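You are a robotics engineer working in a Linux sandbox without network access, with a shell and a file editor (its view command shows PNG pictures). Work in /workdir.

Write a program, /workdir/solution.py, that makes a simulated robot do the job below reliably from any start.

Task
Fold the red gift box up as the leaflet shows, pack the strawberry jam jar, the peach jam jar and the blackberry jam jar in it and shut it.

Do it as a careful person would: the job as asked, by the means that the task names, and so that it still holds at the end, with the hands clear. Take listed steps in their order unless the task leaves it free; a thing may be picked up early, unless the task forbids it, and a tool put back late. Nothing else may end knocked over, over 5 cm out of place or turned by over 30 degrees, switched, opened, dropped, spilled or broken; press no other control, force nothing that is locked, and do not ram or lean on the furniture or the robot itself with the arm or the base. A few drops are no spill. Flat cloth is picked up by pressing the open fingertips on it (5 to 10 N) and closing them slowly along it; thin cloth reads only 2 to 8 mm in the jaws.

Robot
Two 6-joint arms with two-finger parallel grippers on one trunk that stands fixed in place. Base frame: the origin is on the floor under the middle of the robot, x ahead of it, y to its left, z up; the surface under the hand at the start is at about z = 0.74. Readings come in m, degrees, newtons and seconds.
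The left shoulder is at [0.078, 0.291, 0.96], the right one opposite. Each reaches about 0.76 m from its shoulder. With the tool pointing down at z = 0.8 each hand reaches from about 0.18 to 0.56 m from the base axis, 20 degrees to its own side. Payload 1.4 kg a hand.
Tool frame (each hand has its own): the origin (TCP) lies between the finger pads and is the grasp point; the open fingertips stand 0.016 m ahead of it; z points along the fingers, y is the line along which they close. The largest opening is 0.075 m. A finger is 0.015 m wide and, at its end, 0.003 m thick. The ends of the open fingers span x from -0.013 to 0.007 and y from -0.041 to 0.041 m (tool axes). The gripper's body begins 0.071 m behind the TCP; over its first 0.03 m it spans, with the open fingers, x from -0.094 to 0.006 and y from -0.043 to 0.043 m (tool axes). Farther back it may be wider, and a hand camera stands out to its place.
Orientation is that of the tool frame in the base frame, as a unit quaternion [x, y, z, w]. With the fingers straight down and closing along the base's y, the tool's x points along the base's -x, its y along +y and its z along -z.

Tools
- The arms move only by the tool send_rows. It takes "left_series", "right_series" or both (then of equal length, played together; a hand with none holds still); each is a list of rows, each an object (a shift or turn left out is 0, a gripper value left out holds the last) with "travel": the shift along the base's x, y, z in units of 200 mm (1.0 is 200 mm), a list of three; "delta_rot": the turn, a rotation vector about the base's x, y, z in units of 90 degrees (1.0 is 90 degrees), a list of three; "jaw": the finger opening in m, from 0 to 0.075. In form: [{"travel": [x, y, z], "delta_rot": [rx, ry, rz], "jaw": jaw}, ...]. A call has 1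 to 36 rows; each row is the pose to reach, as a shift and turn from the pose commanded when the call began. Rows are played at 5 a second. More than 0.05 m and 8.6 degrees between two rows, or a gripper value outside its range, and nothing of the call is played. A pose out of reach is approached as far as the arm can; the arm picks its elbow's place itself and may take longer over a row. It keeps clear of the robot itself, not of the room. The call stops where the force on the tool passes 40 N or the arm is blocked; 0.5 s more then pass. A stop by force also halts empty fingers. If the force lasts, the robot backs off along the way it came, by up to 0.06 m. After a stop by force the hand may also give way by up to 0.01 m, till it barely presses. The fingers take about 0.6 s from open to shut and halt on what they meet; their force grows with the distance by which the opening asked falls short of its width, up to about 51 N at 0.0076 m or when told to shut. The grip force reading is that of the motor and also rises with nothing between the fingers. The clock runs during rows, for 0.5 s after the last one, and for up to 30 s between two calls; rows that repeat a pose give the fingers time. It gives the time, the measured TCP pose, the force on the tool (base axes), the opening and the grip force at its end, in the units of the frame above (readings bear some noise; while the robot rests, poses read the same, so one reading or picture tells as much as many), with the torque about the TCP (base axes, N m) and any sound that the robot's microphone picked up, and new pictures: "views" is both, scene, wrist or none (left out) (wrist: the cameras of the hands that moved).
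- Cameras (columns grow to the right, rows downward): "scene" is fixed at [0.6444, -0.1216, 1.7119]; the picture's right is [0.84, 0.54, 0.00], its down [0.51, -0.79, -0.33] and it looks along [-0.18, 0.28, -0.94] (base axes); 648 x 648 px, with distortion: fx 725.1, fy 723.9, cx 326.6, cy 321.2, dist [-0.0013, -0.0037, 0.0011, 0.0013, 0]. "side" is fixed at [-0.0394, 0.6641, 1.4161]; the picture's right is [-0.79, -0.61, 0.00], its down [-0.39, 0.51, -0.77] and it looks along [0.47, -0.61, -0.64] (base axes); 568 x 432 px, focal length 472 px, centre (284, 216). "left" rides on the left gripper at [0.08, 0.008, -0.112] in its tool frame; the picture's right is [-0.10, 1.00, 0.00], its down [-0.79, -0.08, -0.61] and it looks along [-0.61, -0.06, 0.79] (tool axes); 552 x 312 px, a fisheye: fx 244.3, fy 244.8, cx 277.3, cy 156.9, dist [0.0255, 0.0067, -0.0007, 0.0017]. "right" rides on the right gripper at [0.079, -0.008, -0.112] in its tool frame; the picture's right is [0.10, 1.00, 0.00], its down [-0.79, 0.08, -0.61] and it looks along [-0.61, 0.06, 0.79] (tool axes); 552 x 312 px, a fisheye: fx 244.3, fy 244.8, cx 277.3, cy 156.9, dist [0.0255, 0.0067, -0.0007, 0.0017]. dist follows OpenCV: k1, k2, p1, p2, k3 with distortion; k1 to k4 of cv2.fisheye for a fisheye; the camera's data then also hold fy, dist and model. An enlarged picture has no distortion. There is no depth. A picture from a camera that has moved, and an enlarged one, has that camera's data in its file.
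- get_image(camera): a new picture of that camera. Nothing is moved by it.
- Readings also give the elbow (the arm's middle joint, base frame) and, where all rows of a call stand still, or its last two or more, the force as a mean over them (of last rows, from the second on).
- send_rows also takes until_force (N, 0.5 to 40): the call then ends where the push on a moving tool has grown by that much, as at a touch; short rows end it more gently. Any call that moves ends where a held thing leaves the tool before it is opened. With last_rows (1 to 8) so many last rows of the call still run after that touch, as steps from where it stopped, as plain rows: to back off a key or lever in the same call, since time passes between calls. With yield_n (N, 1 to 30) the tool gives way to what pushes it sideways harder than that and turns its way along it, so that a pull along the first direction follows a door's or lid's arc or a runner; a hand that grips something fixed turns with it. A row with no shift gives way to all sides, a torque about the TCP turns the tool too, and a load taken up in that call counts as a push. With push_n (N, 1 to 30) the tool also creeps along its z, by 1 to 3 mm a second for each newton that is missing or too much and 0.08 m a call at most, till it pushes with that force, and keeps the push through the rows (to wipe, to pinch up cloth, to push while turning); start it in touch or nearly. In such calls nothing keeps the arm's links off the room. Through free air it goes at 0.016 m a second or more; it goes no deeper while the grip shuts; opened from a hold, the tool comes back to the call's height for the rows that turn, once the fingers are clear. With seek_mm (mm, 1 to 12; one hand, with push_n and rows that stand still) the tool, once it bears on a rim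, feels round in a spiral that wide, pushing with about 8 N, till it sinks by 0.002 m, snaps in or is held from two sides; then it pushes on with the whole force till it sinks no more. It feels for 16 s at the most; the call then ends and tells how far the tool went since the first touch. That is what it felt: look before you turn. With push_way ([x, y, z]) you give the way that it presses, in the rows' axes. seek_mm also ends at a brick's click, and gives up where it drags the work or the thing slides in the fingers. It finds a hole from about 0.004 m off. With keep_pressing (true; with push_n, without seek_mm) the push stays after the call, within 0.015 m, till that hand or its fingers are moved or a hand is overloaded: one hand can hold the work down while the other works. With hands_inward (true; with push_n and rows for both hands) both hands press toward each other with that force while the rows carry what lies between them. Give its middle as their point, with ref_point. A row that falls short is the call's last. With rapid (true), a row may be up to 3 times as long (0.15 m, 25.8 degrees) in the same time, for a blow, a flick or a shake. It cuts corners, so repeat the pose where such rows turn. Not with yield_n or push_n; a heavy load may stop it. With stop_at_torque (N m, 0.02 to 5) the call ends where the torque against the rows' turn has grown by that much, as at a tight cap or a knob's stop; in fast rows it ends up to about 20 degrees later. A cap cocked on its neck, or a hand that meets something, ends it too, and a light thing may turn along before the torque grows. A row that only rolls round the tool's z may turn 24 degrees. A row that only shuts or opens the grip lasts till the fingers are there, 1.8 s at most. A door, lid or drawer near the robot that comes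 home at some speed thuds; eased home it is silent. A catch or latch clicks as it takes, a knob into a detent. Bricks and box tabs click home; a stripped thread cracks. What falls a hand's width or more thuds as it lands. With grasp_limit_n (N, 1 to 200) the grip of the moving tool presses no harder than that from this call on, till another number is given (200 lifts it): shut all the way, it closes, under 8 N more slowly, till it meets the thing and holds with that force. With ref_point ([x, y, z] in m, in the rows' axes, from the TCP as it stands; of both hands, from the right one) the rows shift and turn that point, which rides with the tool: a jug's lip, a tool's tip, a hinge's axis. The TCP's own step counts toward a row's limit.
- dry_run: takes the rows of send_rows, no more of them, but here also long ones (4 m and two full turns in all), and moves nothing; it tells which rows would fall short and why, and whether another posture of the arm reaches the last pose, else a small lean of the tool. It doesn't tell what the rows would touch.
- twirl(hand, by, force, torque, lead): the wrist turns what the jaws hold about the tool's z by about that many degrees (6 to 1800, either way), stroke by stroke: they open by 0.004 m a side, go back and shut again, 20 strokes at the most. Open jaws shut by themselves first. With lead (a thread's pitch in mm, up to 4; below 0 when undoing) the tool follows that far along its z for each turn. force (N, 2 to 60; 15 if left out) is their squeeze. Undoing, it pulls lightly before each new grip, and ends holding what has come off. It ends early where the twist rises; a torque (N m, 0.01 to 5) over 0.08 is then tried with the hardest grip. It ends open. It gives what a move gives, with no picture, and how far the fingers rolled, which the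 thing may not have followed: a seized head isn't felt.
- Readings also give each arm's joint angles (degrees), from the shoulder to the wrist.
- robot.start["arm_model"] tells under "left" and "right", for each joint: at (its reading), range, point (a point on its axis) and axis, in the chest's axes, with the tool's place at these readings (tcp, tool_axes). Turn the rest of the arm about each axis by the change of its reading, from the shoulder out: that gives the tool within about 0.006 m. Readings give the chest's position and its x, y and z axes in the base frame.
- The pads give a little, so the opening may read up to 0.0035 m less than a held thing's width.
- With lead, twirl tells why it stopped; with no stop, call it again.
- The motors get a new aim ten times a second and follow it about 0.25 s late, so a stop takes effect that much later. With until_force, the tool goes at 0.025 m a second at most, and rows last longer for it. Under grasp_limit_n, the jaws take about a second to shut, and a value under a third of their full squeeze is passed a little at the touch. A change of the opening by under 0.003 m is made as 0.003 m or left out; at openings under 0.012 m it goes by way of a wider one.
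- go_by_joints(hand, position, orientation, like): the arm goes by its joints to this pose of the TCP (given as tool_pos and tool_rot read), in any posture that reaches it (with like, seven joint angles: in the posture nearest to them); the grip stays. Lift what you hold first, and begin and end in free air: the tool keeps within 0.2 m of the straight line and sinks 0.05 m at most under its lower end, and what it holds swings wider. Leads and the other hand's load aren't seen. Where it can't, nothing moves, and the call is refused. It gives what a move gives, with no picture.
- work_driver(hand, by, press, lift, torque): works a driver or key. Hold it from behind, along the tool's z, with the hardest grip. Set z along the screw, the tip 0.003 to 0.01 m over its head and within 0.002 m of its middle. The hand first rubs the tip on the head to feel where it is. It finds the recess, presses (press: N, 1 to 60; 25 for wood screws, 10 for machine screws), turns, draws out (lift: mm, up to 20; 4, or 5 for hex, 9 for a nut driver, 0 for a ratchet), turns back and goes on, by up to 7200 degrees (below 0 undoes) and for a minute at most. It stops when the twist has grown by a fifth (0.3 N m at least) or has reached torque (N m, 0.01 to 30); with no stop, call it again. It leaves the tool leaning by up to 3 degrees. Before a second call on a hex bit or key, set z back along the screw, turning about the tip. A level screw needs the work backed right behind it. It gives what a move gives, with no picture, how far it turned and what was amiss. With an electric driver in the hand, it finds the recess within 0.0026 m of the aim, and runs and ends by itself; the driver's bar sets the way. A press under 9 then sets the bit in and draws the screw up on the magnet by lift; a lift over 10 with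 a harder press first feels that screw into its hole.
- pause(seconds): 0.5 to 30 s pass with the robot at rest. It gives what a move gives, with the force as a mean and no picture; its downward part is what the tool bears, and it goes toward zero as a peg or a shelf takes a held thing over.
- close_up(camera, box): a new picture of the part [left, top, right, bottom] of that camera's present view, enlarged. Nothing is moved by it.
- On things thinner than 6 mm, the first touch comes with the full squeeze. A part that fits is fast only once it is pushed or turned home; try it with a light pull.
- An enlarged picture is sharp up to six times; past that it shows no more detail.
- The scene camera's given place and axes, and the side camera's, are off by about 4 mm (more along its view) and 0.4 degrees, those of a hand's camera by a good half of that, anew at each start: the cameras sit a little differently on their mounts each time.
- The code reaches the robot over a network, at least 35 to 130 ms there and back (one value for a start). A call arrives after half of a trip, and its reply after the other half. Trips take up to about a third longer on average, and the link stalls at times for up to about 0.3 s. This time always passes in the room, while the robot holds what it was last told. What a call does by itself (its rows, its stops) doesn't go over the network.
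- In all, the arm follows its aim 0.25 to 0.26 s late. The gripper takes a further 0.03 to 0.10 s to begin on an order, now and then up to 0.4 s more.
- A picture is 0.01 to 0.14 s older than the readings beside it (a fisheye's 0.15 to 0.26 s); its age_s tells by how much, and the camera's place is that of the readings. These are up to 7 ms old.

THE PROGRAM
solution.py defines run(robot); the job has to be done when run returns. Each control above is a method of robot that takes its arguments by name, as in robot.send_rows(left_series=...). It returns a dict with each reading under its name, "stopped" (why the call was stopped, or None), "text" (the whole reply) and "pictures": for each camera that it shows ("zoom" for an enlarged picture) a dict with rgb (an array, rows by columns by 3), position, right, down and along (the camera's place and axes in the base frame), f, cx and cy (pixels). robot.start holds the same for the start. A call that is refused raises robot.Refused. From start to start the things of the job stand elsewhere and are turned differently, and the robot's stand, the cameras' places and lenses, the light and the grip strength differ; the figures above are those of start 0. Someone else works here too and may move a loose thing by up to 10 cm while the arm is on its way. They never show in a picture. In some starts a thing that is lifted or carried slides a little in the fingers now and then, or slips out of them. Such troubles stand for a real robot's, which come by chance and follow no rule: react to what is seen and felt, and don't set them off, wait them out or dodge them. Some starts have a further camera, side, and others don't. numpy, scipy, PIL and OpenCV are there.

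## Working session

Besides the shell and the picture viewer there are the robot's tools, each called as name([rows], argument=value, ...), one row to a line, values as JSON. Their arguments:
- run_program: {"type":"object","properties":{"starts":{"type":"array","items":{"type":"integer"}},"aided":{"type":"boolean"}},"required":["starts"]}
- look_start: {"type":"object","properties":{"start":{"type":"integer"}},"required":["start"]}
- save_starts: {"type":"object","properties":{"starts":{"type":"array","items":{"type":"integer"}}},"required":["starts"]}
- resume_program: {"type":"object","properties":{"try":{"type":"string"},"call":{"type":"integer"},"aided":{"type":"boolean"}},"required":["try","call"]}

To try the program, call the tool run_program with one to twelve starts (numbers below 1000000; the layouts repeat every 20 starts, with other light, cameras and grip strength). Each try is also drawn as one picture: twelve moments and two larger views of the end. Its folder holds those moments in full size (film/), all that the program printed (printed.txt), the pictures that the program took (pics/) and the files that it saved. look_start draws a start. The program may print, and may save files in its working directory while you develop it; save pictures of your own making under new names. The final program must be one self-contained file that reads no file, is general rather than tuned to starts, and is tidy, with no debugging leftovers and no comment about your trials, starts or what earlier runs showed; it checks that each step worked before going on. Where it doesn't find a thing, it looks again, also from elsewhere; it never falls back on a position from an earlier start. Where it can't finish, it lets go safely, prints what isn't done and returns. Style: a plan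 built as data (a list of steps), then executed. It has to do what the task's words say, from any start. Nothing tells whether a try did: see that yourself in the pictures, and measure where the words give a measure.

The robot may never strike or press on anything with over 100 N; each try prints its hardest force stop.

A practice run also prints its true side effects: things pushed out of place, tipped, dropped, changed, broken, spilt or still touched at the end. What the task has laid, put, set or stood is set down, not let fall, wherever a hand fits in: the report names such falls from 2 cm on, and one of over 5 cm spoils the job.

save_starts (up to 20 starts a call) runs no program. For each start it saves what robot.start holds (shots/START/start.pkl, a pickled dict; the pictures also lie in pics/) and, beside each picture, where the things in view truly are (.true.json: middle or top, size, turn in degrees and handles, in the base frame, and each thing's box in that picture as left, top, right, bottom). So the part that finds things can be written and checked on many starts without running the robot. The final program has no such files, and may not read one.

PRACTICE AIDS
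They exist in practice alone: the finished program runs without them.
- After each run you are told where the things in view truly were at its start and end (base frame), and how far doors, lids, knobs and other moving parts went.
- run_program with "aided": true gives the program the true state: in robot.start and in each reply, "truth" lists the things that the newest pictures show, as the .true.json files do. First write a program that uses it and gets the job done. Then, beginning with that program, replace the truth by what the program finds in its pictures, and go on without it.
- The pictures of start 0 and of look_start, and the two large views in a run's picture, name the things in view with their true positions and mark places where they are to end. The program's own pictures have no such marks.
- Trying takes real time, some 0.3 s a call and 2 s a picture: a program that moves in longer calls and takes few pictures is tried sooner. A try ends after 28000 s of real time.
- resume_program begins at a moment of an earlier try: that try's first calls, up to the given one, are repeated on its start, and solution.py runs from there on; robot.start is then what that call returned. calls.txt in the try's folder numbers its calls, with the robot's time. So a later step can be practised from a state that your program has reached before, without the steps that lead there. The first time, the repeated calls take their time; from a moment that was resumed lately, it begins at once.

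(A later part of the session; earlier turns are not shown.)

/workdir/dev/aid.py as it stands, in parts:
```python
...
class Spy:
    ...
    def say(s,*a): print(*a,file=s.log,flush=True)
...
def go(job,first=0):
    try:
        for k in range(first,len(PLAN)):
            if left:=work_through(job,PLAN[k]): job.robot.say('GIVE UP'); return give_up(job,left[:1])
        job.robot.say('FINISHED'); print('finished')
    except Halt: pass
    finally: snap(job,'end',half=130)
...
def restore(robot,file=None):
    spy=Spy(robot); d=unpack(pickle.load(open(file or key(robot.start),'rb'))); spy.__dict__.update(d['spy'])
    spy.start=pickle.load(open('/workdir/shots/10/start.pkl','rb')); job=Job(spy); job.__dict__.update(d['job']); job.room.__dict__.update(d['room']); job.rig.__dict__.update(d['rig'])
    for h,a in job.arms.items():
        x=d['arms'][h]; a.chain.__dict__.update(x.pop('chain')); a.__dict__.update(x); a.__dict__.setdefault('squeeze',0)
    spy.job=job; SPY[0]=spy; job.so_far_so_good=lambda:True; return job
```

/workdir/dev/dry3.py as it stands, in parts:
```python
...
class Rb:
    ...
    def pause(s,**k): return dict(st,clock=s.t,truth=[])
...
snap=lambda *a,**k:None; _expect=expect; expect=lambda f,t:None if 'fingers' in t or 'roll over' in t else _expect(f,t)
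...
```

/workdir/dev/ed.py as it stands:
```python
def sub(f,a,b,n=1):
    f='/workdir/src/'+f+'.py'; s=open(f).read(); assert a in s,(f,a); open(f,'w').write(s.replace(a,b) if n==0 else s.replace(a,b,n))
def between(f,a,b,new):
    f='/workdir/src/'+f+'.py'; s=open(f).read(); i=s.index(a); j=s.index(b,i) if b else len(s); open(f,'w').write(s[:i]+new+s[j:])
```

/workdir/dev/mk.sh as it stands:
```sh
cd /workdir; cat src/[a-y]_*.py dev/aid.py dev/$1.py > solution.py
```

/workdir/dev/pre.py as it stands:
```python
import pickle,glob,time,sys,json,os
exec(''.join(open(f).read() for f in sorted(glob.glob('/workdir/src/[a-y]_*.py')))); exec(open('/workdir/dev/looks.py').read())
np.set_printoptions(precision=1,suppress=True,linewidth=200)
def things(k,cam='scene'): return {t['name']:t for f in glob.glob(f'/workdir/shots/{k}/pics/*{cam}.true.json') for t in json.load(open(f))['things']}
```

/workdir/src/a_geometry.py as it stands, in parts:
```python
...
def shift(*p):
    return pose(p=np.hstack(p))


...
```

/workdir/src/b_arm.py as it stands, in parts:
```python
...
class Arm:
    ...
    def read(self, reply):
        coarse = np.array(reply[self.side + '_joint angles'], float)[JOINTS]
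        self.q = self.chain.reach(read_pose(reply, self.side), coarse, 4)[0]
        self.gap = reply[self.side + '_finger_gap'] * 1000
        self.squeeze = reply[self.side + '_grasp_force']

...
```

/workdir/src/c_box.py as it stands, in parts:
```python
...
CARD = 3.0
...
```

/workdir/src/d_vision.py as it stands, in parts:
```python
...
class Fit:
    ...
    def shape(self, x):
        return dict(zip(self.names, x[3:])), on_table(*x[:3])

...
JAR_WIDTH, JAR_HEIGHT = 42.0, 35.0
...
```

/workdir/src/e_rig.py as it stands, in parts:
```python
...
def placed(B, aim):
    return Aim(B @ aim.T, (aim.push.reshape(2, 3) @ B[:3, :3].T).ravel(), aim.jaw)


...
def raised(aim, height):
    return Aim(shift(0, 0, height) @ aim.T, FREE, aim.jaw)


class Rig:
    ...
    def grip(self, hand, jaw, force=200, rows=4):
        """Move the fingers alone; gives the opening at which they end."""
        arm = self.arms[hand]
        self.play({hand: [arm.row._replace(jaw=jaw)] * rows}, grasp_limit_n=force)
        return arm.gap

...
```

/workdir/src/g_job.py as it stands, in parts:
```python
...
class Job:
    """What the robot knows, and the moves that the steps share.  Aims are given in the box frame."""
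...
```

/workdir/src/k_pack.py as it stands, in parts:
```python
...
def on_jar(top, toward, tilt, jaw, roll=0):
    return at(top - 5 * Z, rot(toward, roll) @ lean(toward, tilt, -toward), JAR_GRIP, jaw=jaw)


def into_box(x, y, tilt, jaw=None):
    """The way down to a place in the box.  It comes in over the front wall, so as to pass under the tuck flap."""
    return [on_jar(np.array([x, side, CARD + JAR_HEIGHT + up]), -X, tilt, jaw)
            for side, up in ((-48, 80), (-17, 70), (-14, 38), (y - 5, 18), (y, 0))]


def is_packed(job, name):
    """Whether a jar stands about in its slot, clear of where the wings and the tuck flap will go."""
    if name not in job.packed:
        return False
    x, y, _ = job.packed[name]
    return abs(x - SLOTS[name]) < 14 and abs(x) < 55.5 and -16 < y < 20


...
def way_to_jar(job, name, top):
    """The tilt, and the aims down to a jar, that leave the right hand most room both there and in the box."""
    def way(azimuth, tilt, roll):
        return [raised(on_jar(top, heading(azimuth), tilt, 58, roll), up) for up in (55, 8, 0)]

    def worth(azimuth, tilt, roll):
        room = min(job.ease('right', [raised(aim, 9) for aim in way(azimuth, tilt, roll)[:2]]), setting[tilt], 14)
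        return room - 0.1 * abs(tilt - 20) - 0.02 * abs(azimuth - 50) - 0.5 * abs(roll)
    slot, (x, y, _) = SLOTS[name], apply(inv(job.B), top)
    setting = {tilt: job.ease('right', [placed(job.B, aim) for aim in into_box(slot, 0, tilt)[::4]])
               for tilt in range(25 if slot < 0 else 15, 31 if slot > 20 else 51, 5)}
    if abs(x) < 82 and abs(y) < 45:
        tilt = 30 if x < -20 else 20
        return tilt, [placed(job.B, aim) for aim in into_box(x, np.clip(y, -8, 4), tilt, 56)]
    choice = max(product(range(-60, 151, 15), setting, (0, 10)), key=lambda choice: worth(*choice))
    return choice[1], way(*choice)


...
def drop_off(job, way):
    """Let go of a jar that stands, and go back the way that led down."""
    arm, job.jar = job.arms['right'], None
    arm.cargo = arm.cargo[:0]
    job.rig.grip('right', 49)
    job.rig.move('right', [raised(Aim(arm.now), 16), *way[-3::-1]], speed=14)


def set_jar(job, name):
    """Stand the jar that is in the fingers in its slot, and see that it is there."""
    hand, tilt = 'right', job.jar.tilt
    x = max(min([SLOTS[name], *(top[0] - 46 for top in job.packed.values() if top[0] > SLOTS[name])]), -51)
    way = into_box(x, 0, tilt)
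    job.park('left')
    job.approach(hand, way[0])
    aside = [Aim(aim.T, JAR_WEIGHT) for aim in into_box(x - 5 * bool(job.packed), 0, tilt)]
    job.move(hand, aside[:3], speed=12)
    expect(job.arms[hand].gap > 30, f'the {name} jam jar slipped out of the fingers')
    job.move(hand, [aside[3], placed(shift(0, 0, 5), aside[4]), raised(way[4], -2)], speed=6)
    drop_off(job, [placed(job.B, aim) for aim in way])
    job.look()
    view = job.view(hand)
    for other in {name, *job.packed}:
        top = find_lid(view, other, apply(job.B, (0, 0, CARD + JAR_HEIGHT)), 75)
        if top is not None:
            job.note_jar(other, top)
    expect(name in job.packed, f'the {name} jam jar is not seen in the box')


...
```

View /tmp/a.png

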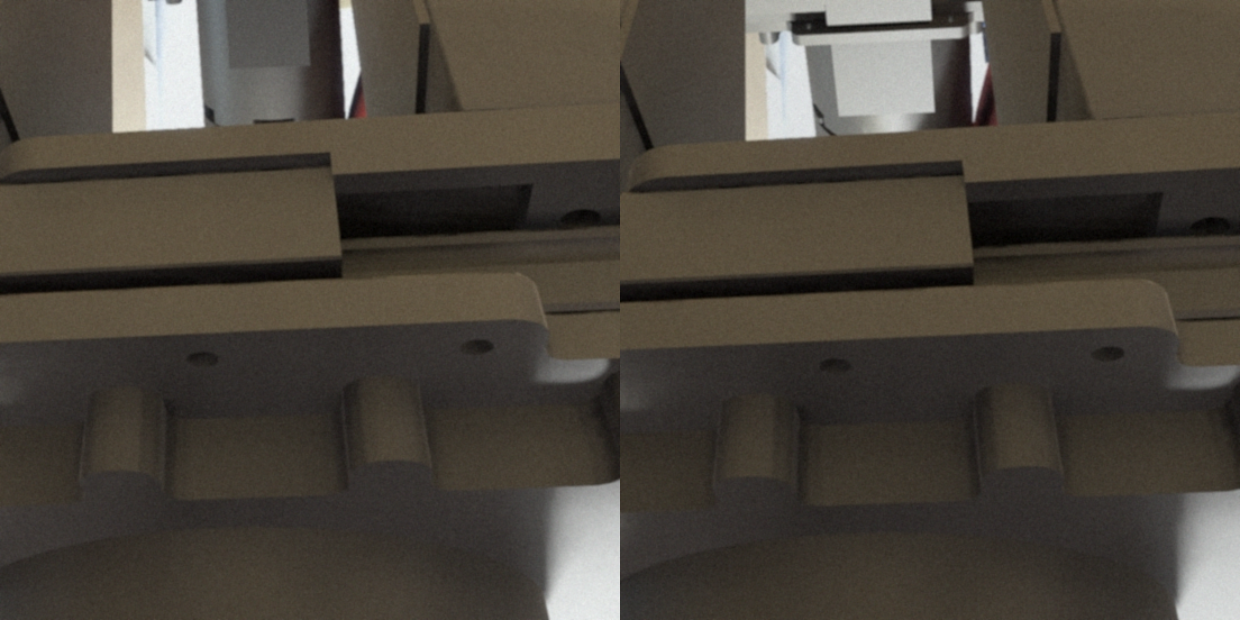

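```bash
cd /workdir/runs/087_start13; ls pics | head -40; python3 -c "
import cv2,numpy as np,glob
fs=sorted(glob.glob('pics/*_left.png')); print(fs)
ims=[cv2.resize(cv2.imread(f),None,fx=2,fy=2,interpolation=cv2.INTER_CUBIC) for f in (fs[1],fs[5])]
cv2.imwrite('/tmp/a.png',np.vstack(ims))"
```

```text
437_zoom.json
437_zoom.png
438_right.json
438_right.png
440_left.json
440_left.png
441_zoom.json
441_zoom.png
443_left.json
443_left.png
444_zoom.json
444_zoom.png
447_zoom.json
447_zoom.png
448_right.json
448_right.png
449_right.json
449_right.png
453_right.json
453_right.png
460_zoom.json
460_zoom.png
461_right.json
461_right.png
463_left.json
463_left.png
464_zoom.json
464_zoom.png
466_left.json
466_left.png
467_zoom.json
467_zoom.png
470_zoom.json
470_zoom.png
471_right.json
471_right.png
472_right.json
472_right.png
475_right.json
475_right.png
['pics/440_left.png', 'pics/443_left.png', 'pics/463_left.png', 'pics/466_left.png', 'pics/486_left.png', 'pics/489_left.png']
```

View /tmp/a.png

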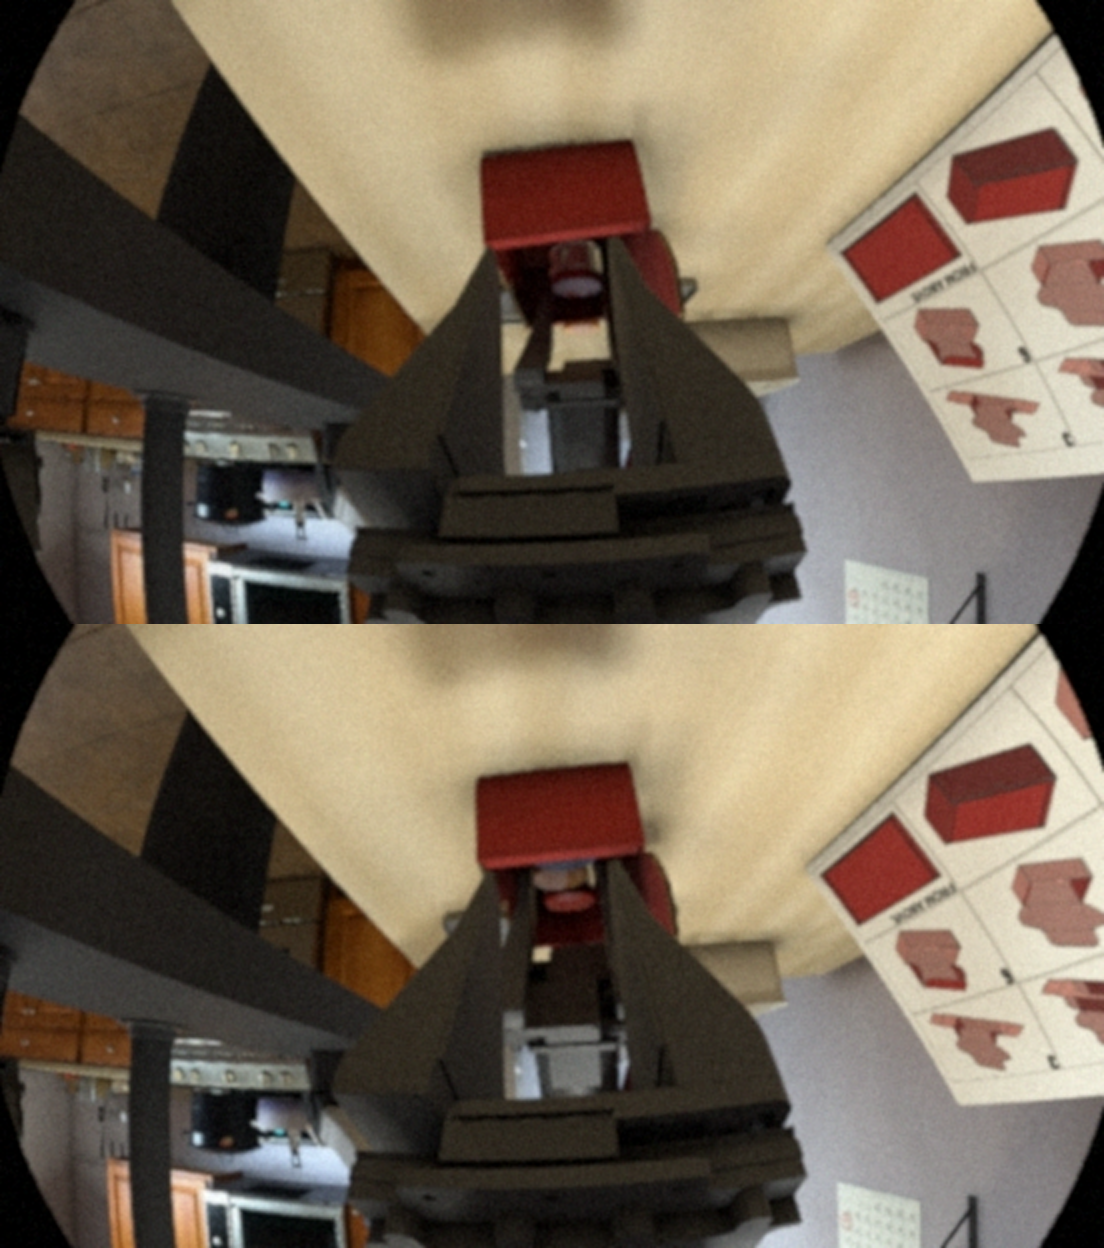

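```bash
cd /workdir; cat > /tmp/e.py <<'E'
exec(open('/workdir/dev/ed.py').read())
between('k_pack',"def into_box","def is_packed",'''def into_box(x, y, tilt, jaw=None):
    """The way down to a place in the box.  The hand leans to the front, so as to pass under the tuck flap."""
    return [on_jar(np.array([x, side, CARD + JAR_HEIGHT + up]), -X, tilt, jaw, -7)
            for side, up in ((-40, 80), (-10, 70), (-8, 38), (y - 3, 18), (y, 0))]


''')
sub('k_pack',"range(25 if slot < 0 else 15, 31 if slot > 20 else 51, 5)","range(15, 36 if slot == 0 else 31, 5)")
sub('k_pack',"np.clip(y, -8, 4), tilt, 56)","np.clip(y, -6, 4), tilt, 54)")
sub('k_pack',"job.rig.grip('right', 49)","job.rig.grip('right', 47.5)")
sub('k_pack',"job.move(hand, [aside[3], placed(shift(0, 0, 5), aside[4]), raised(way[4], -2)], speed=6)","job.move(hand, [aside[3], placed(shift(0, 0, 6), aside[4]), raised(way[4], 1)], speed=6)")
sub('k_pack',"x - 5 * bool(job.packed)","x - 4 * bool(job.packed)")
sub('k_pack',"top[0] - 46 for","top[0] - 45 for")
sub('k_pack',"]), -51)","]), -49)")
E
python3 /tmp/e.py; cat > dev/x6.py <<'E'
_move=Job.move
def move(job,hand,aims,**k):
    r=_move(job,hand,aims,**k); who=inspect.stack(0)[1].function
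    if who=='shut_lid': snap(job,'lid','right',0)
    return r
Job.move=move
def run(robot):
    job=restore(robot); go(job,job.robot.step); snap(job,'fin',half=130); job.robot.pause(seconds=20); snap(job,'fin',half=130); job.robot.say(job.robot.ang)
E
sh dev/mk.sh x6; python3 dev/dry3.py 698.6
```

```text
finished
6work_through/take_jar r {'room': 0}; 
7[430.145.-80.]
sim 203 s, cpu 5 s
```

resume_program(try="086_start13", call=385, aided=true)

```text
start 13: the program ran to its end; ended at 949 s after 133 calls; force stops 0; side effects: none; picture: runs/088_start13/film.png
truly, at the start (base frame, m): red gift box middle [0.398, 0.353, 0.741], turned -70.0 degrees; strawberry jam jar middle [0.361, -0.075, 0.761], turned -91.0 degrees; red gift box inside top [0.402, 0.354, 0.743], turned -70.0 degrees; peach jam jar middle [0.436, -0.077, 0.761], turned -91.0 degrees; blackberry jam jar middle [0.511, -0.078, 0.761], turned -91.0 degrees; red gift box front wall middle [0.327, 0.328, 0.741], turned to 0.0 degrees (shut 90.0, open 0.0); red gift box right front ear middle [0.364, 0.227, 0.741], turned to -0.0 degrees (shut 90.0, open 0.0); red gift box left front ear middle [0.292, 0.43, 0.741], turned to -0.0 degrees (shut 90.0, open 0.0); red gift box right outer wall middle [0.438, 0.24, 0.741], turned to -0.0 degrees (shut 90.0, open 0.0); red gift box right wall top middle [0.449, 0.21, 0.741], turned to -0.0 degrees (shut 90.0, open 0.0); red gift box left outer wall middle [0.358, 0.466, 0.741], turned to -0.0 degrees (shut 90.0, open 0.0); red gift box back wall middle [0.469, 0.379, 0.741], turned to -0.0 degrees (shut 90.0, open 0.0); red gift box right inner wall middle [0.459, 0.18, 0.741], turned to -0.0 degrees (shut 90.0, open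 0.0); washing basket middle [0.65, -0.36, 0.79], turned -90.0 degrees; red gift box right back ear middle [0.504, 0.277, 0.741], turned to 0.0 degrees (shut 90.0, open 0.0); green t-shirt middle [0.653, -0.351, 0.776], its own corners (two of the hem, then the upper outer ends) [[0.574, -0.355, 0.745], [0.646, -0.347, 0.745], [0.702, -0.45, 0.745], [0.598, -0.274, 0.745]], the middle of its top edge [0.737, -0.374, 0.749], 20% lying open
truly, at the end (base frame, m): red gift box middle [0.42, 0.152, 0.741], turned -77.0 degrees; strawberry jam jar middle [0.431, 0.105, 0.76], turned -36.0 degrees; peach jam jar middle [0.421, 0.152, 0.76], turned -38.0 degrees; blackberry jam jar middle [0.411, 0.193, 0.76], turned -33.0 degrees; red gift box left wall top middle [0.4, 0.237, 0.8], turned to 82.6 degrees (shut 90.0, open 0.0); red gift box left outer wall middle [0.4, 0.241, 0.771], turned to 89.6 degrees (shut 90.0, open 0.0); red gift box left inner wall middle [0.401, 0.234, 0.772], turned to 96.6 degrees (shut 90.0, open 0.0); red gift box left lid wing middle [0.404, 0.229, 0.776], turned to 92.2 degrees (shut 90.0, open 0.0); red gift box left back ear middle [0.426, 0.243, 0.768], turned to 89.4 degrees (shut 90.0, open 0.0)
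truly, parts that move: red gift box front wall turns from 90 (shut) to 0 (open) degrees: 0 at the start, 0 to 89.9 on the way, 89.1 at the end; red gift box right front ear turns from 90 (shut) to 0 (open) degrees: -0 at the start, -0 to 89.4 on the way, 89.4 at the end; red gift box left front ear turns from 90 (shut) to 0 (open) degrees: -0 at the start, -0 to 89.4 on the way, 89.4 at the end; red gift box right outer wall turns from 90 (shut) to 0 (open) degrees: -0 at the start, -0 to 89.5 on the way, 89.5 at the end; red gift box right wall top turns from 90 (shut) to 0 (open) degrees: -0 at the start, -0 to 86.9 on the way, 86.6 at the end; red gift box left outer wall turns from 90 (shut) to 0 (open) degrees: -0 at the start, -0 to 89.6 on the way, 89.6 at the end; red gift box back wall turns from 90 (shut) to 0 (open) degrees: -0 at the start, -0 to 91.4 on the way, 91.3 at the end; red gift box right inner wall turns from 90 (shut) to 0 (open) degrees: -0 at the start, -0 to 92.7 on the way, 92.7 at the end
finished
```

```bash
cd /workdir; cut -c1-200 runs/088_start13/log.txt | grep -v "LID\|^MARK"; tail -1 runs/088_start13/log.txt; grep MARK runs/088_start13/log.txt | tr '\n' ' '
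```

```text
## 6 stand the strawberry jam jar in the box [413. 121. -84.]
386 702s approach/travel r(51,-38,101) e(2,-3,-3) g40.8 S27 box 0,-3,-0,0,0 straw(49,-39,120)t6
   LOOK 388 [-0.3  3.   0.2] 0.84 calls 2
389 705s action/set_jar r(47,-2,63) e(-1,1,1) g40.8 S28 tuck=20 box 0,-3,-0,0,0 straw(46,-4,84)t7
390 708s action/set_jar r(49,4,23) e(0,-1,-2) g40.8 S27 box 0,-3,-0,1,0 straw(46,2,44)t7
391 709s set_jar/drop_off r(48,5,23) e(-0,-0,-2) g47.8 box 0,-3,-1,1,0 straw(47,6,38)t0
392 712s set_jar/drop_off r(49,-35,103) e(-0,1,-1) g47.8 tuck=19 box 0,-2,-1,0,0 straw(47,3,38)t0
## 6 take the peach jam jar [413. 121. -84.]
397 718s take_jar/travel r(205,10,79) e(1,2,0) g57.8 box 0,-2,-1,0,0
399 720s action/take_jar r(207,9,24) e(0,1,0) g57.8 box 0,-2,-1,0,0
400 722s take_jar/pinch r(207,9,24) e(1,1,-1) g40.8 S27 box 0,-2,-1,0,0 peach(206,9,38)t0
401 724s action/take_jar r(207,8,80) e(1,1,1) g40.5 S28 box 0,-2,-1,0,0 peach(206,8,96)t0
## 6 stand the peach jam jar in the box [413. 121. -84.]
403 728s approach/travel r(3,-40,97) e(-1,-4,-6) g40.5 S27 box 0,-2,-1,0,0 peach(0,-41,112)t6
406 732s action/set_jar r(-2,-4,61) e(-0,1,-0) g40.5 S27 box 0,-2,-1,0,0 peach(-3,-4,76)t7
407 734s action/set_jar r(1,4,26) e(-2,0,1) g40.5 S28 box 0,-2,-1,0,0 peach(-1,3,40)t7
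408 736s set_jar/drop_off r(1,4,25) e(-2,1,1) g47.5 box 0,-2,-1,0,0 peach(-1,4,38)t0
409 739s set_jar/drop_off r(2,-36,103) e(-1,1,-1) g47.5 box 0,-2,-1,0,0
## 6 take the blackberry jam jar [414. 121. -85.]
414 745s take_jar/travel r(213,84,75) e(2,-0,-5) g57.5 box 0,-2,-1,0,0
416 747s action/take_jar r(210,87,23) e(0,1,-1) g57.5 box 0,-2,-1,0,0
417 749s take_jar/pinch r(208,87,24) e(-1,0,-1) g40.5 S27 box 0,-2,-1,0,0
418 751s action/take_jar r(208,89,81) e(-0,2,2) g40.5 S26 box 0,-2,-1,0,0 black(212,83,96)t0
## 6 stand the blackberry jam jar in the box [414. 121. -85.]
420 760s approach/travel r(-42,-40,93) e(2,-4,-11) g40.5 S27 box 0,-2,-1,0,0 black(-38,-41,106)t6
423 763s action/set_jar r(-51,-4,62) e(-2,1,1) g40.5 S27 box 0,-2,-1,0,0 black(-47,-4,78)t7
424 766s action/set_jar r(-47,2,25) e(-2,-1,1) g40.5 S27 box 0,-2,-1,0,0 black(-42,2,40)t7
425 768s set_jar/drop_off r(-47,3,25) e(-1,0,1) g47.5 box 0,-2,-1,0,0 black(-42,3,38)t0
426 771s set_jar/drop_off r(-46,-36,102) e(-1,1,-1) g47.5 box 0,-2,-1,0,0
## 7 move the box to where the hands can work on it [413. 121. -85.]
431 781s park/travel r(644,-237,223) e(1,-2,-1) g47.5 box 0,-2,-1,0,0
432 789s approach/travel l(18,-45,102) e(2,0,0) g30.0 box 0,-2,-1,0,0
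435 791s bring/take l(24,-44,71) e(1,2,1) g30.0 box 0,-2,-1,0,0
436 792s bring/take l(37,-44,39) e(-0,0,1) g30.0 box 0,-2,-1,0,0
437 795s take/pinch l(39,-45,39) e(2,1,1) g2.7 S28 straw(49,3,38)t0 black(-42,3,38)t0
438 799s bring/carry l(37,-44,38) e(-0,-4,1) g2.7 S28 front=90 box -22,11,4,0,0 straw(48,3,38)t0 peach(-0,3,38)t0 black(-42,2,38)t0
439 800s let_go/release l(38,-39,38) e(1,1,0) g27.8 box 0,-2,-0,0,0
440 802s bring/let_go l(16,-40,86) e(2,2,-1) g27.8 box 0,-2,-0,0,0
## 7 fold the right lid wing [425. 145. -80.]
444 806s approach/travel l(-99,31,215) e(-0,1,1) g30.8 box 0,-3,-0,0,0
447 809s hold_tuck/take l(-89,35,188) e(-0,2,1) g30.8 box 0,-2,-0,0,0
448 810s hold_tuck/take l(-59,39,171) e(-0,-1,1) g30.8 box 0,-2,-0,0,0
449 813s take/pinch l(-59,40,169) e(0,1,-1) g2.4 S28 tuck=18 box 0,-2,-0,0,0
450 814s fold_wing/hold_tuck l(-59,40,169) e(0,1,-1) g2.2 S55 box 0,-2,-0,0,0
451 822s approach/travel r(152,90,126) e(-3,-2,-4) g47.5 box 0,-2,-0,0,0
454 823s action/fold_wing r(114,88,105) e(-0,-3,-3) g47.5 box -0,-3,-0,0,0
455 828s action/fold_wing r(60,40,98) e(8,-4,-8) g16.7 wingR=148 tuck=17 box -0,-3,-0,1,0
456 830s action/fold_wing r(59,45,98) e(9,-1,-8) g5.4 S13 wingR=172 box -0,-3,-0,0,0
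457 833s fold_wing/let_go r(139,46,131) e(1,2,-0) g48.3 wingR=93 box -0,-3,-0,0,0
## 7 fold the left lid wing [425. 145. -80.]
461 840s approach/travel r(105,37,192) e(-0,-0,-0) g30.2 box -0,-2,-0,0,0
464 842s hold_tuck/take r(92,36,167) e(-1,-1,-5) g30.2 box -0,-2,-0,0,0
465 843s take/settle r(92,38,170) e(-1,0,-1) g30.2 box -0,-2,-0,0,0
466 844s hold_tuck/take r(58,36,170) e(-0,-1,-2) g30.2 box -0,-2,-0,0,0
467 847s take/pinch r(58,38,169) e(-0,1,-3) g2.4 S28 box -0,-2,-0,0,0
468 848s fold_wing/hold_tuck r(57,38,170) e(-1,0,-2) g2.2 S55 box -0,-2,-0,0,0
469 850s let_go/release l(-58,39,169) e(-0,-0,-0) g2.2 S55 box -0,-2,-0,0,0
470 851s let_go/release l(-57,40,169) e(1,1,1) g27.0 tuck=16 box -0,-2,-0,0,0
471 853s approach/let_go l(-104,31,195) e(1,2,-2) g27.0 box -0,-2,-0,0,0
472 855s approach/travel l(-154,87,128) e(-0,-1,-2) g46.2 box -0,-2,-0,0,0
475 857s action/fold_wing l(-114,86,107) e(1,-3,-0) g46.2 box -0,-2,-0,0,0
476 861s action/fold_wing l(-57,39,102) e(-5,-3,-4) g17.3 back=90 wingL=151 box -0,-2,-0,1,0
477 864s action/fold_wing l(-56,45,102) e(-6,1,-4) g6.2 S12 wingL=172 box -0,-2,-0,1,0
478 867s fold_wing/let_go l(-138,42,131) e(1,1,0) g48.3 wingL=92 box -0,-2,-0,1,0
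## 8 shut the lid [424. 145. -80.]
482 876s shut_lid/bend_tuck r(56,6,141) e(-0,-4,-0) g2.2 S55 lid=13 tuck=94 box 1,-3,1,0,0
483 879s approach/travel l(-5,33,177) e(3,-0,1) g64.5 box 1,-3,1,0,0
486 882s action/shut_lid l(6,25,139) e(1,1,-2) g64.5 box 0,-2,-0,0,0
488 884s action/shut_lid l(5,16,136) e(0,3,1) g43.5 tuck=96
490 886s shut_lid/let_go r(101,3,149) e(0,2,3) g14.0 topR=87 back=91 topL=83 lid=16 tuck=94 box 2,4,1,0,0 straw(47,0,38)t0 peach(-1,1,38)t0 black(-43,1,38)t0
491 889s action/shut_lid l(2,-5,106) e(-0,-3,0) g38.1 lid=36 tuck=116 box 2,4,1,0,0
493 892s action/shut_lid l(2,-19,80) e(-0,-2,-3) g38.3 lid=61 box 2,4,1,0,0
495 894s action/shut_lid l(4,-20,78) e(-0,-0,1) g41.8 lid=62 tuck=112 box 1,4,-0,0,0
497 896s action/shut_lid l(2,-31,70) e(-4,1,-5) g55.4 lid=82 tuck=96 box -2,-2,2,0,0 straw(48,0,38)t0 peach(0,2,38)t0 black(-42,0,38)t0
499 898s action/shut_lid l(2,-31,66) e(-3,1,-3) g55.1 lid=92 tuck=88 box -2,-2,2,0,0
501 901s action/shut_lid l(2,-23,67) e(-4,-5,-3) g28.1 box -2,-2,2,0,0
503 904s action/shut_lid l(3,-24,61) e(-3,-5,-3) g28.4 box -2,-2,2,0,0
505 907s shut_lid/let_go l(7,-17,134) e(1,2,-1) g28.4 box -2,-2,2,0,0
## 8 take the hands away [423. 145. -79.]
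507 914s park/travel l(-425,-99,225) e(1,-1,1) g28.4 box -2,-2,2,0,0
509 926s park/travel r(628,-339,224) e(1,-2,-1) g14.0 box -2,-2,2,0,0
FINISHED
{'front': 89.1, 'front earR': 89.4, 'front earL': 89.4, 'outerR': 89.5, 'topR': 86.6, 'outerL': 89.6, 'back': 91.3, 'innerR': 92.7, 'back earR': 89.4, 'innerL': 96.6, 'topL': 82.6, 'back earL': 89.4, 
{'front': 89.1, 'front earR': 89.4, 'front earL': 89.4, 'outerR': 89.5, 'topR': 86.6, 'outerL': 89.6, 'back': 91.3, 'innerR': 92.7, 'back earR': 89.4, 'innerL': 96.6, 'topL': 82.6, 'back earL': 89.4, 'wingL': 92.2, 'lid': 91.5, 'wingR': 93.4, 'tuck': 88.0}
MARK  396 713.7 MARK  402 725.3 MARK  413 740.3 MARK  419 752.0 MARK  430 772.2 MARK  443 803.1 MARK  460 834.9 MARK  481 868.3 MARK  506 908.1 MARK  511 927.7 
```

```bash
cd /workdir/runs/088_start13; ls *.png; python3 -c "
import cv2,numpy as np,glob
fs=sorted(glob.glob('p*_lid_right.png')); 
ims=[cv2.imread(f) for f in fs[:6]]
a=np.vstack([np.hstack(ims[i:i+2]) for i in (0,2,4)])
f=cv2.imread(sorted(glob.glob('p*_fin_scene.png'))[-1]); f=cv2.resize(f,(600,600)); pad=np.zeros((a.shape[0],600,3),'u1'); pad[:600]=f
cv2.imwrite('/tmp/a.png',np.hstack([a,pad]))"
```

```text
film.png
p487_lid_right.png
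p489_lid_right.png
p492_lid_right.png
p494_lid_right.png
p496_lid_right.png
p498_lid_right.png
p500_lid_right.png
p502_lid_right.png
p504_lid_right.png
p513_end_scene.png
p515_fin_scene.png
p518_fin_scene.png
```

View /tmp/a.png

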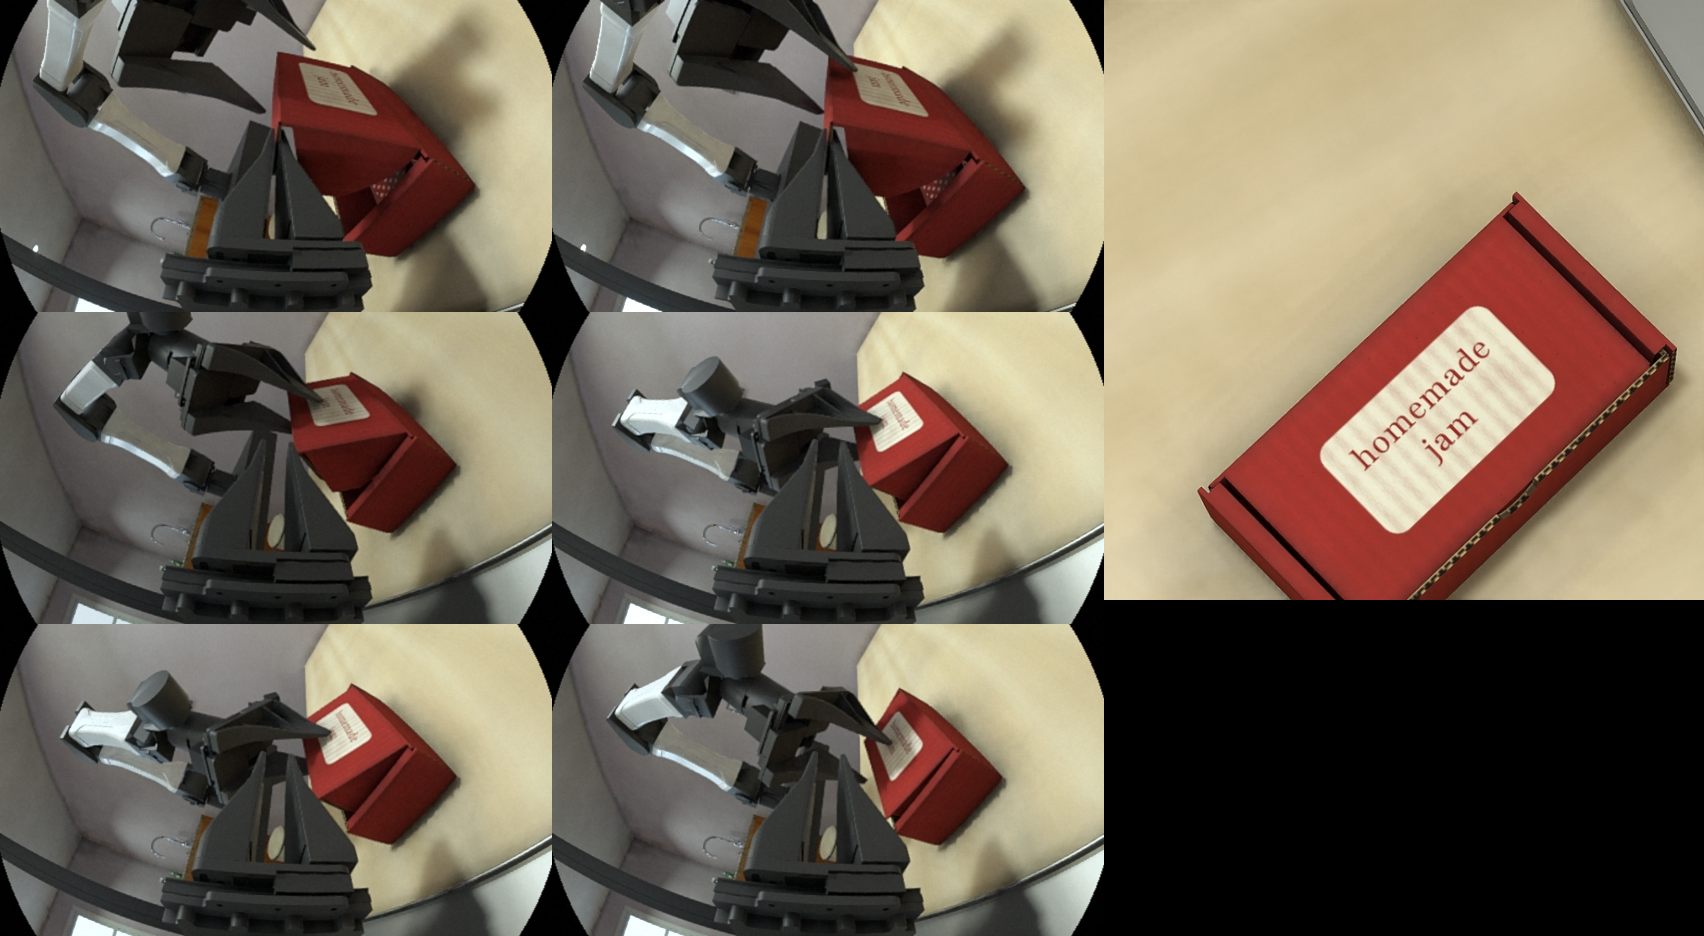

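```bash
cd /workdir; cp -r src /tmp/src88; cat src/d_vision.py; cat dev/looks.py dev/t_look.py
```

```text
# ---------------------------------------------------------------- pictures

def hues(rgb):
    """How much redder than green, and how much greener than blue."""
    r, g, b = np.moveaxis(rgb, -1, 0)
    return (r - g) / (r + g + 10), (g - b) / (g + b + 10)


def is_red(rgb):
    warm, yellow = hues(rgb)
    return (warm > 0.27) & (yellow < 0.2) & (rgb[..., 0] > 22)


def is_buff(rgb):
    """The colour of the table, and of the card's cut edges."""
    warm, yellow = hues(rgb)
    return (warm < 0.22) & (yellow > 0.06) & (rgb[..., 1] > 30)


def sample(image, pixels):
    pixels = np.asarray(pixels, 'f4')
    return cv2.remap(image.astype('f4'), pixels[..., 0], pixels[..., 1], cv2.INTER_LINEAR)


class View:
    """A picture and its camera's pose."""

    def __init__(self, picture, T=None):
        self.picture, self.is_on_hand = picture, picture.get('model') == 'fisheye'
        self.T = camera_pose(picture) if T is None else T
        self.rgb = cv2.GaussianBlur(picture['rgb'].astype('f4'), (0, 0), 0.8)
        self.evidence = is_red(self.rgb).astype('f4') - is_buff(self.rgb)
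        self.size = np.array(self.evidence.shape[::-1])

    def project(self, points, T=None):
        p, T = self.picture, self.T if T is None else T
        d = (np.reshape(points, (-1, 3)) - T[:3, 3]) @ T[:3, :3]
        k = p.get('dist')
        if self.is_on_hand:
            r = np.hypot(d[:, 0], d[:, 1]) + 1e-9
            t = np.arctan2(r, d[:, 2])
            xy = d[:, :2] * (t * np.polyval([*k[3::-1], 1], np.minimum(t * t, 2.5)) / r)[:, None]
        else:
            xy = d[:, :2] / np.maximum(d[:, 2:], 1)
            if k is not None:
                x, y = xy.T
                r2 = np.minimum(x * x + y * y, 2)
                g = 1 + r2 * (k[0] + r2 * k[1])
                xy = np.c_[x * g + 2 * k[2] * x * y + k[3] * (r2 + 2 * x * x),
                           y * g + k[2] * (r2 + 2 * y * y) + 2 * k[3] * x * y]
        return (xy * [p['f'], p.get('fy', p['f'])] + [p['cx'], p['cy']]).reshape(*np.shape(points)[:-1], 2)

    def from_above(self, image, xs, ys, z):
        """The image as a map of the level plane at z; index it by [x, y]."""
        gx, gy = np.meshgrid(xs, ys, indexing='ij')
        return sample(image, self.project(np.stack([gx, gy, np.full(gx.shape, z)], -1)))

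    def rims(self, placed):
        """The rims on the card's near and far faces, which way round they run, and where its thickness shows."""
        T = np.array(list(placed.values()))[OWNER]
        ends, normal = RIM @ T[:, :3, :3].swapaxes(1, 2) + T[:, None, :3, 3], T[:, :3, 2]
        sight = self.T[:3, 3] - ends[:, 0]
        side = np.sign((sight * normal).sum(1))
        up = (normal * side[:, None] * CARD / 2)[:, None]
        return ends + up, ends - up, side, (sight * np.cross(ends[:, 1] - ends[:, 0], normal)).sum(1) > 0

    def draw(self, placed):
        """What the camera would see: 1 + a panel's number where that is red, the negative on its cut edges."""
        near, far, _, shows = self.rims(placed)
        quads = np.clip(self.project(np.hstack([near, far[:, ::-1]])) * 8, -2e4, 2e4).round().astype('i4')
        distance = np.bincount(OWNER, norm(near[:, 0] - self.T[:3, 3], axis=1)) / np.bincount(OWNER)
        distance[0] = np.inf
        labels = np.zeros(self.evidence.shape, 'i2')
        for k in np.argsort(-distance).tolist():
            own = OWNER == k
            cv2.fillPoly(labels, quads[own & shows & ~CUT], k + 1, shift=3)
            cv2.fillPoly(labels, quads[own & shows & CUT], -k - 1, shift=3)
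            cv2.fillPoly(labels, quads[None, own, 0], k + 1, shift=3)
        return labels

    def likeness(self, placed):
        return self.evidence[self.draw(placed) > 0].sum()

    def borders(self, placed):
        """Where red should end in the picture: the panels, the pieces of rim, and the normals out of the red."""
        labels, (near, far, side, shows) = self.draw(placed), self.rims(placed)
        which = np.r_[np.flatnonzero(CUT | ~shows), np.flatnonzero(shows)]
        ends = np.vstack([near[CUT | ~shows], far[shows]])
        way = side[which] * np.r_[np.ones((CUT | ~shows).sum()), np.where(CUT[shows], -1, 1)]
        pixels = self.project(ends)
        along = pixels[:, 1] - pixels[:, 0]
        normals = unit(along)[:, ::-1] * [-1, 1] * way[:, None]
        across = (pixels.mean(1)[:, None] + normals[:, None] * np.array([-3, -1.2, 1.5, 2.5])[:, None]).round()
        seen = labels[tuple(np.clip(across, 0, self.size - 1).astype(int).T[::-1])].T
        good = ((seen[:, :2] > 0).all(1) & (seen[:, 2:] <= 0).all(1) & (abs(seen[:, 1:3]).T == OWNER[which] + 1).any(0)
                & (abs(across - self.size / 2) < self.size / 2 - 2).all((1, 2)) & (norm(along, axis=1) > 2))
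        return OWNER[which[good]], ends[good], normals[good]

    def find_borders(self, ends, normals, reach, T=None):
        """Look along the normals for where red card ends; tells also where it is found, and where it should be."""
        steps, rows = np.arange(-reach - 3, reach + 3.01, 0.5), np.arange(len(ends))
        pixels = self.project(ends, T)
        colours = np.mean([sample(self.rgb, (pixels[:, 0] * t + pixels[:, 1] * (1 - t))[:, None]
                                  + normals[:, None] * steps[:, None]) for t in (0.1, 0.3, 0.5, 0.7, 0.9)], axis=0)
        redness, red, buff = colours[..., 0] - colours[..., 1], is_red(colours), is_buff(colours)
        drop = (redness[:, 5:-7] - redness[:, 7:-5]) / (abs(redness[:, :-12]) + 8)
        score = np.where(red[:, 1:-11] & (buff[:, 10:-2] | buff[:, 12:]), drop * (1 - 0.3 * abs(steps[6:-6]) / reach), 0)
        best = np.clip(score.argmax(1), 1, score.shape[1] - 2)
        before, peak, after = (drop[rows, best + k] for k in (-1, 0, 1))
        nudge = 0.25 * (before - after) / np.minimum(before - 2 * peak + after, -1e-6)
        found = (score[rows, best] > 0.08) & (abs(nudge) < 0.8)
        in_sight = (red | buff)[:, len(steps) // 2 + np.array([-5, 5])].all(1)
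        return self.project(ends.mean(1), T) + normals * (steps[6 + best] + nudge)[:, None], found, in_sight


def locate_camera(view, B, reaches, spread):
    """The camera's true pose, from the outline of the flat blank at B; also how many edge points agree."""
    x, (_, ends, normals) = np.zeros(6), view.borders(frames(FLAT, B))
    for reach in reaches:
        if len(ends) < 30:
            return view.T, 0
        seen, found, _ = view.find_borders(ends, normals, reach, view.T @ twist(x))
        if found.sum() < 30:
            return view.T, 0

        def misses(x):
            return ((view.project(ends.mean(1), view.T @ twist(x)) - seen) * normals).sum(1)[found]
        x, miss, _ = solve_robustly(misses, x, reach / 5, spread)
    return view.T @ twist(x), int((abs(miss) < 0.6).sum())


def search_box(view, angles, around=None):
    """The rough place (x, y, yaw) of the box with these folds, anywhere on the table or around a place."""
    cell, size = 5, 321
    centre = np.array([400.0, 150.0]) if around is None else around[:2]
    xs, ys = (c + cell * (np.arange(size) - size // 2) for c in centre)
    evidence = view.from_above(view.evidence, xs, ys, TABLE)
    reach = 70 if around is None else 28
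    best = (-np.inf, None)
    for yaw in np.arange(-180, 180, 4.0) if around is None else around[2] + np.arange(-48, 49, 4.0):
        shape = view.from_above(view.draw(frames(angles, on_table(*centre, yaw))) > 0, xs[90:-90], ys[90:-90], TABLE)
        score = cv2.matchTemplate(evidence, shape, cv2.TM_CCORR)[90 - reach:91 + reach, 90 - reach:91 + reach]
        cells = np.unravel_index(score.argmax(), score.shape)
        if score.max() > best[0]:
            best = (score.max(), np.r_[centre + cell * (np.array(cells) - reach), yaw])
    return best[1]


class Fit:
    """The box's place and folds, fitted to pictures.

    doubts gives each fold's spread; former gives what a fold was before it was worked on, as it may still be so.
    """

    def __init__(self, views, place, angles, doubts, former):
        self.views, self.names = views, list(angles)
        self.mean = self.x = np.r_[place, list(angles.values())]
        self.spread = np.r_[12, 12, 6, [doubts[name] for name in angles]]
        one = np.eye(len(self.x))
        for k in (0, 1, 2, 0, 1):
            self.scan(one[k] * self.spread, [0.15, 0.3, 0.5, 0.75, 1, 1.4])
        self.refine(6, 4)
        undone = np.r_[0, 0, 0, [former.get(name, angle) - angle for name, angle in angles.items()]]
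        for root in ('front', 'back', 'outerL', 'outerR'):
            self.scan(undone * [False, False, False, *(root in lineage(name) for name in angles)],
                      np.linspace(0.2, 1, 5), both_ways=False)
        for k in np.flatnonzero(self.spread[3:] > 5) + 3:
            self.scan(one[k] * (self.mean + undone - self.x) * (undone != 0), np.linspace(0.1, 1, 10), both_ways=False)
            self.scan(one[k] * self.spread, [0.3, 0.6, 0.9, 1.3, 1.8])
        self.refine(6, 4, 3)

    def shape(self, x):
        return dict(zip(self.names, x[3:])), on_table(*x[:3])

    def scan(self, way, amounts, both_ways=True):
        """Try changes of the unknowns along a way, and keep the one at which the red areas match best."""
        def worth(x):
            return (sum(view.likeness(frames(*self.shape(x))) for view in self.views)
                    - 90 * np.log1p(((x - self.mean) / self.spread) ** 2).sum())
        if way.any():
            self.x = max(self.x + np.outer([0, *amounts, *(-a for a in amounts if both_ways)], way), key=worth)

    def refine(self, *reaches):
        """Least squares on the borders of the red; notes the share of them that are found, and what stays in doubt.

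        The last three unknowns are a small shift of a hand's camera.
        """
        hangs_on = np.array([[name in lineage(panel) for name in self.names] for panel in PANELS])
        count, spread = len(self.x), np.r_[self.spread, 1, 1, 1]
        for reach in reaches:
            start, (angles, B) = np.r_[self.x, 0, 0, 0], self.shape(self.x)
            placed, rows, in_sight = frames(angles, B), [np.zeros((0, count + 5))], 0
            for view in self.views:
                panels, ends, normals = view.borders(placed)
                if not len(ends):
                    continue
                slack = reach * (1.7 if view.is_on_hand else 1)
                seen, found, visible = view.find_borders(ends, normals, np.round(slack))
                points = ends.mean(1)
                motions = [X + 0 * points, Y + 0 * points, np.cross(Z, points - B[:3, 3]) * np.radians(1)]
                for k, name in enumerate(self.names):
                    T, panel = placed[name], PANELS[name]
                    swing = np.cross(T[:3, :3] @ panel.axis, points - apply(T, panel.crease))
                    motions.append(swing * np.radians(1) * hangs_on[panels, k, None])
                motions += [axis * view.is_on_hand + 0 * points for axis in (X, Y, Z)]
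                u = view.project(points)
                slopes = ((view.project(points + np.array(motions) / 10) - u) * normals).sum(2).T * 10
                rows.append(np.c_[((u - seen) * normals).sum(1), np.full(len(u), slack / 4), slopes][found])
                in_sight += (visible | found).sum()
            miss, scale, slopes = np.split(np.vstack(rows), [1, 2], axis=1)
            mean = np.r_[np.where(abs(self.x - self.mean) < 2 * self.spread, self.mean, self.x), 0, 0, 0]
            x, miss, doubts = solve_robustly(lambda x: miss[:, 0] + slopes @ (x - start), start, scale[:, 0], spread, mean)
            self.x = x[:count]
        self.angles, self.B = self.shape(self.x)
        self.share, self.doubts = len(miss) / max(in_sight, 25), dict(zip(self.names, doubts[3:]))


JAR_WIDTH, JAR_HEIGHT = 42.0, 35.0
LID_HUES = {'strawberry': (-12, 39), 'peach': (41, 88), 'blackberry': (-120, -15)}


def find_lid(view, name, around, reach):
    """The middle of a jar's dotted lid, at the height of the point around and within reach of it; or None."""
    xs, ys = (c + np.arange(-reach - 26, reach + 27.0) for c in around[:2])
    rgb = view.from_above(view.picture['rgb'], xs, ys, around[2])
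    light = cv2.GaussianBlur(np.log(rgb[..., 1:].sum(2) + 20), (0, 0), 1.1)
    xx, yy, xy = (cv2.Sobel(light, -1, *order) / 4 for order in ((2, 0), (0, 2), (1, 1)))
    dots = -(xx + yy) / 2 - 1.5 * np.hypot((xx - yy) / 2, xy) > 0.010
    dotted = cv2.dilate(dots.astype('f4'), cv2.getStructuringElement(cv2.MORPH_ELLIPSE, (5, 5)))
    warm, yellow = hues(cv2.GaussianBlur(rgb, (0, 0), 3))
    hued = (np.digitize(np.degrees(np.arctan2(yellow, warm)), LID_HUES[name]) == 1) & (np.hypot(warm, yellow) > 0.05)
    radius = np.hypot(*np.mgrid[-26:27, -26:27])
    disc, ring = radius < 20, abs(radius - 24) < 2.5
    kernel = disc / disc.sum() - 0.3 * ring / ring.sum()
    score = cv2.matchTemplate(dotted * hued, kernel.astype('f4'), cv2.TM_CCORR)
    if score.max() < 0.5:
        return None
    middle = around + np.r_[np.unravel_index(score.argmax(), score.shape), reach] - reach
    away = unit((middle - view.T[:3, 3]) * [1, 1, 0])
    ways = np.array([rot(Z, angle) @ away for angle in range(-110, 111, 5)])
    trials = middle + np.array(list(product(np.arange(-3, 3.1, 0.5), np.arange(-3, 3.1, 0.5), [0])))
    inside, outside = (sample(view.rgb, view.project(trials[:, None] + r * ways)) for r in (19.8, 22.2))
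    return trials[norm((inside - outside).mean(1), axis=1).argmax()]


# saved looks: load(), outline(), sheet()
import glob,os,pickle
def load(f):
    d=pickle.load(open(f,'rb')); d['V']=[View({**p,'rgb':cv2.imdecode(p['rgb'],1)},T) for p,T in d['views']]; d['name']=f.split('runs/')[-1].replace('_start','s').replace('/look',':')[:-4]; return d
def outline(view,B,ang,img=None,color=(0,255,0),names=None):
    img=view.picture['rgb'].copy() if img is None else img
    for n,T in frames(ang,B).items():
        if names is None or n in names: cv2.polylines(img,[np.clip(view.project(apply(T,polyline([*PANELS[n].outline,PANELS[n].outline[0]],8)))*8,-2e4,2e4).astype('i4')],False,color,1,cv2.LINE_AA,3)
    return img
def ev(view): return np.stack([(view.evidence>0)*255,(view.evidence<0)*200,(view.evidence==0)*120],-1).astype('u1')
def sheet(imgs,file,h=330,cols=4):
    imgs=[cv2.resize(i,(int(i.shape[1]*h/i.shape[0]),h),interpolation=cv2.INTER_AREA) for i in imgs]; rows=[np.hstack(imgs[k:k+cols]) for k in range(0,len(imgs),cols)]; w=max(r.shape[1] for r in rows)
    cv2.imwrite(file,np.vstack([np.pad(r,((0,0),(0,w-r.shape[1]),(0,0))) for r in rows])[...,::-1])
def pic(f):
    j=json.load(open(f+'.json')); j['rgb']=cv2.imread(f+'.png')[...,::-1].copy(); return j
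def marks(view,F,reach=2):
    img=view.picture['rgb'].copy(); panels,ends,normals=view.borders(frames(F.angles,F.B))
    if len(ends):
        seen,found,vis=view.find_borders(ends,normals,round(reach*(1.7 if view.picture.get('model')=='fisheye' else 1))); u=view.project(ends.mean(1)); m=abs(((u-seen)*normals).sum(1))
        for p,f,v,x in zip(u,found,vis,m): cv2.circle(img,tuple(int(c) for c in p.round()),2,(0,255,0) if f and x<1 else (255,255,0) if f else (0,0,255) if v else (255,255,255),-1)
    return img
# usage: t_look.py glob [step]  - replay saved looks
exec(open('/workdir/dev/pre.py').read())
S=[];E=[];A=[]
for f in sorted(glob.glob('/workdir/runs/'+sys.argv[1]+'/look*.pkl'))[::int(sys.argv[2]) if len(sys.argv)>2 else 1]:
    d=load(f); g=d['guess']
    if d['B'] is None: continue
    if len(g)==3:
        ang={k:(d['ang'][k] if abs(v-d['ang'][k])>25 and k in d['fresh'] else v) for k,v in g[1].items()}; g=(g[0],ang,g[2],{})
    F=Fit(d['V'],*g); e=place_of(inv(d['B'])@F.B); S.append((F.stray,F.share)); E.append(e)
    bad={k:round(v-d['ang'][k]) for k,v in F.angles.items() if k in d['fresh'] and k[:3] not in ('top','inn') and abs(v-d['ang'][k])>6}
    if bad or not F.is_good or abs(e).max()>3: print(d['name'],'%.3f %.2f'%(F.stray,F.share),e,bad)
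S=np.array(S); print(len(S),'stray',(np.percentile(S[:,0],[50,90,100])*100),'share',np.percentile(S[:,1],[0,10,50])*100,np.std(E,0))
```

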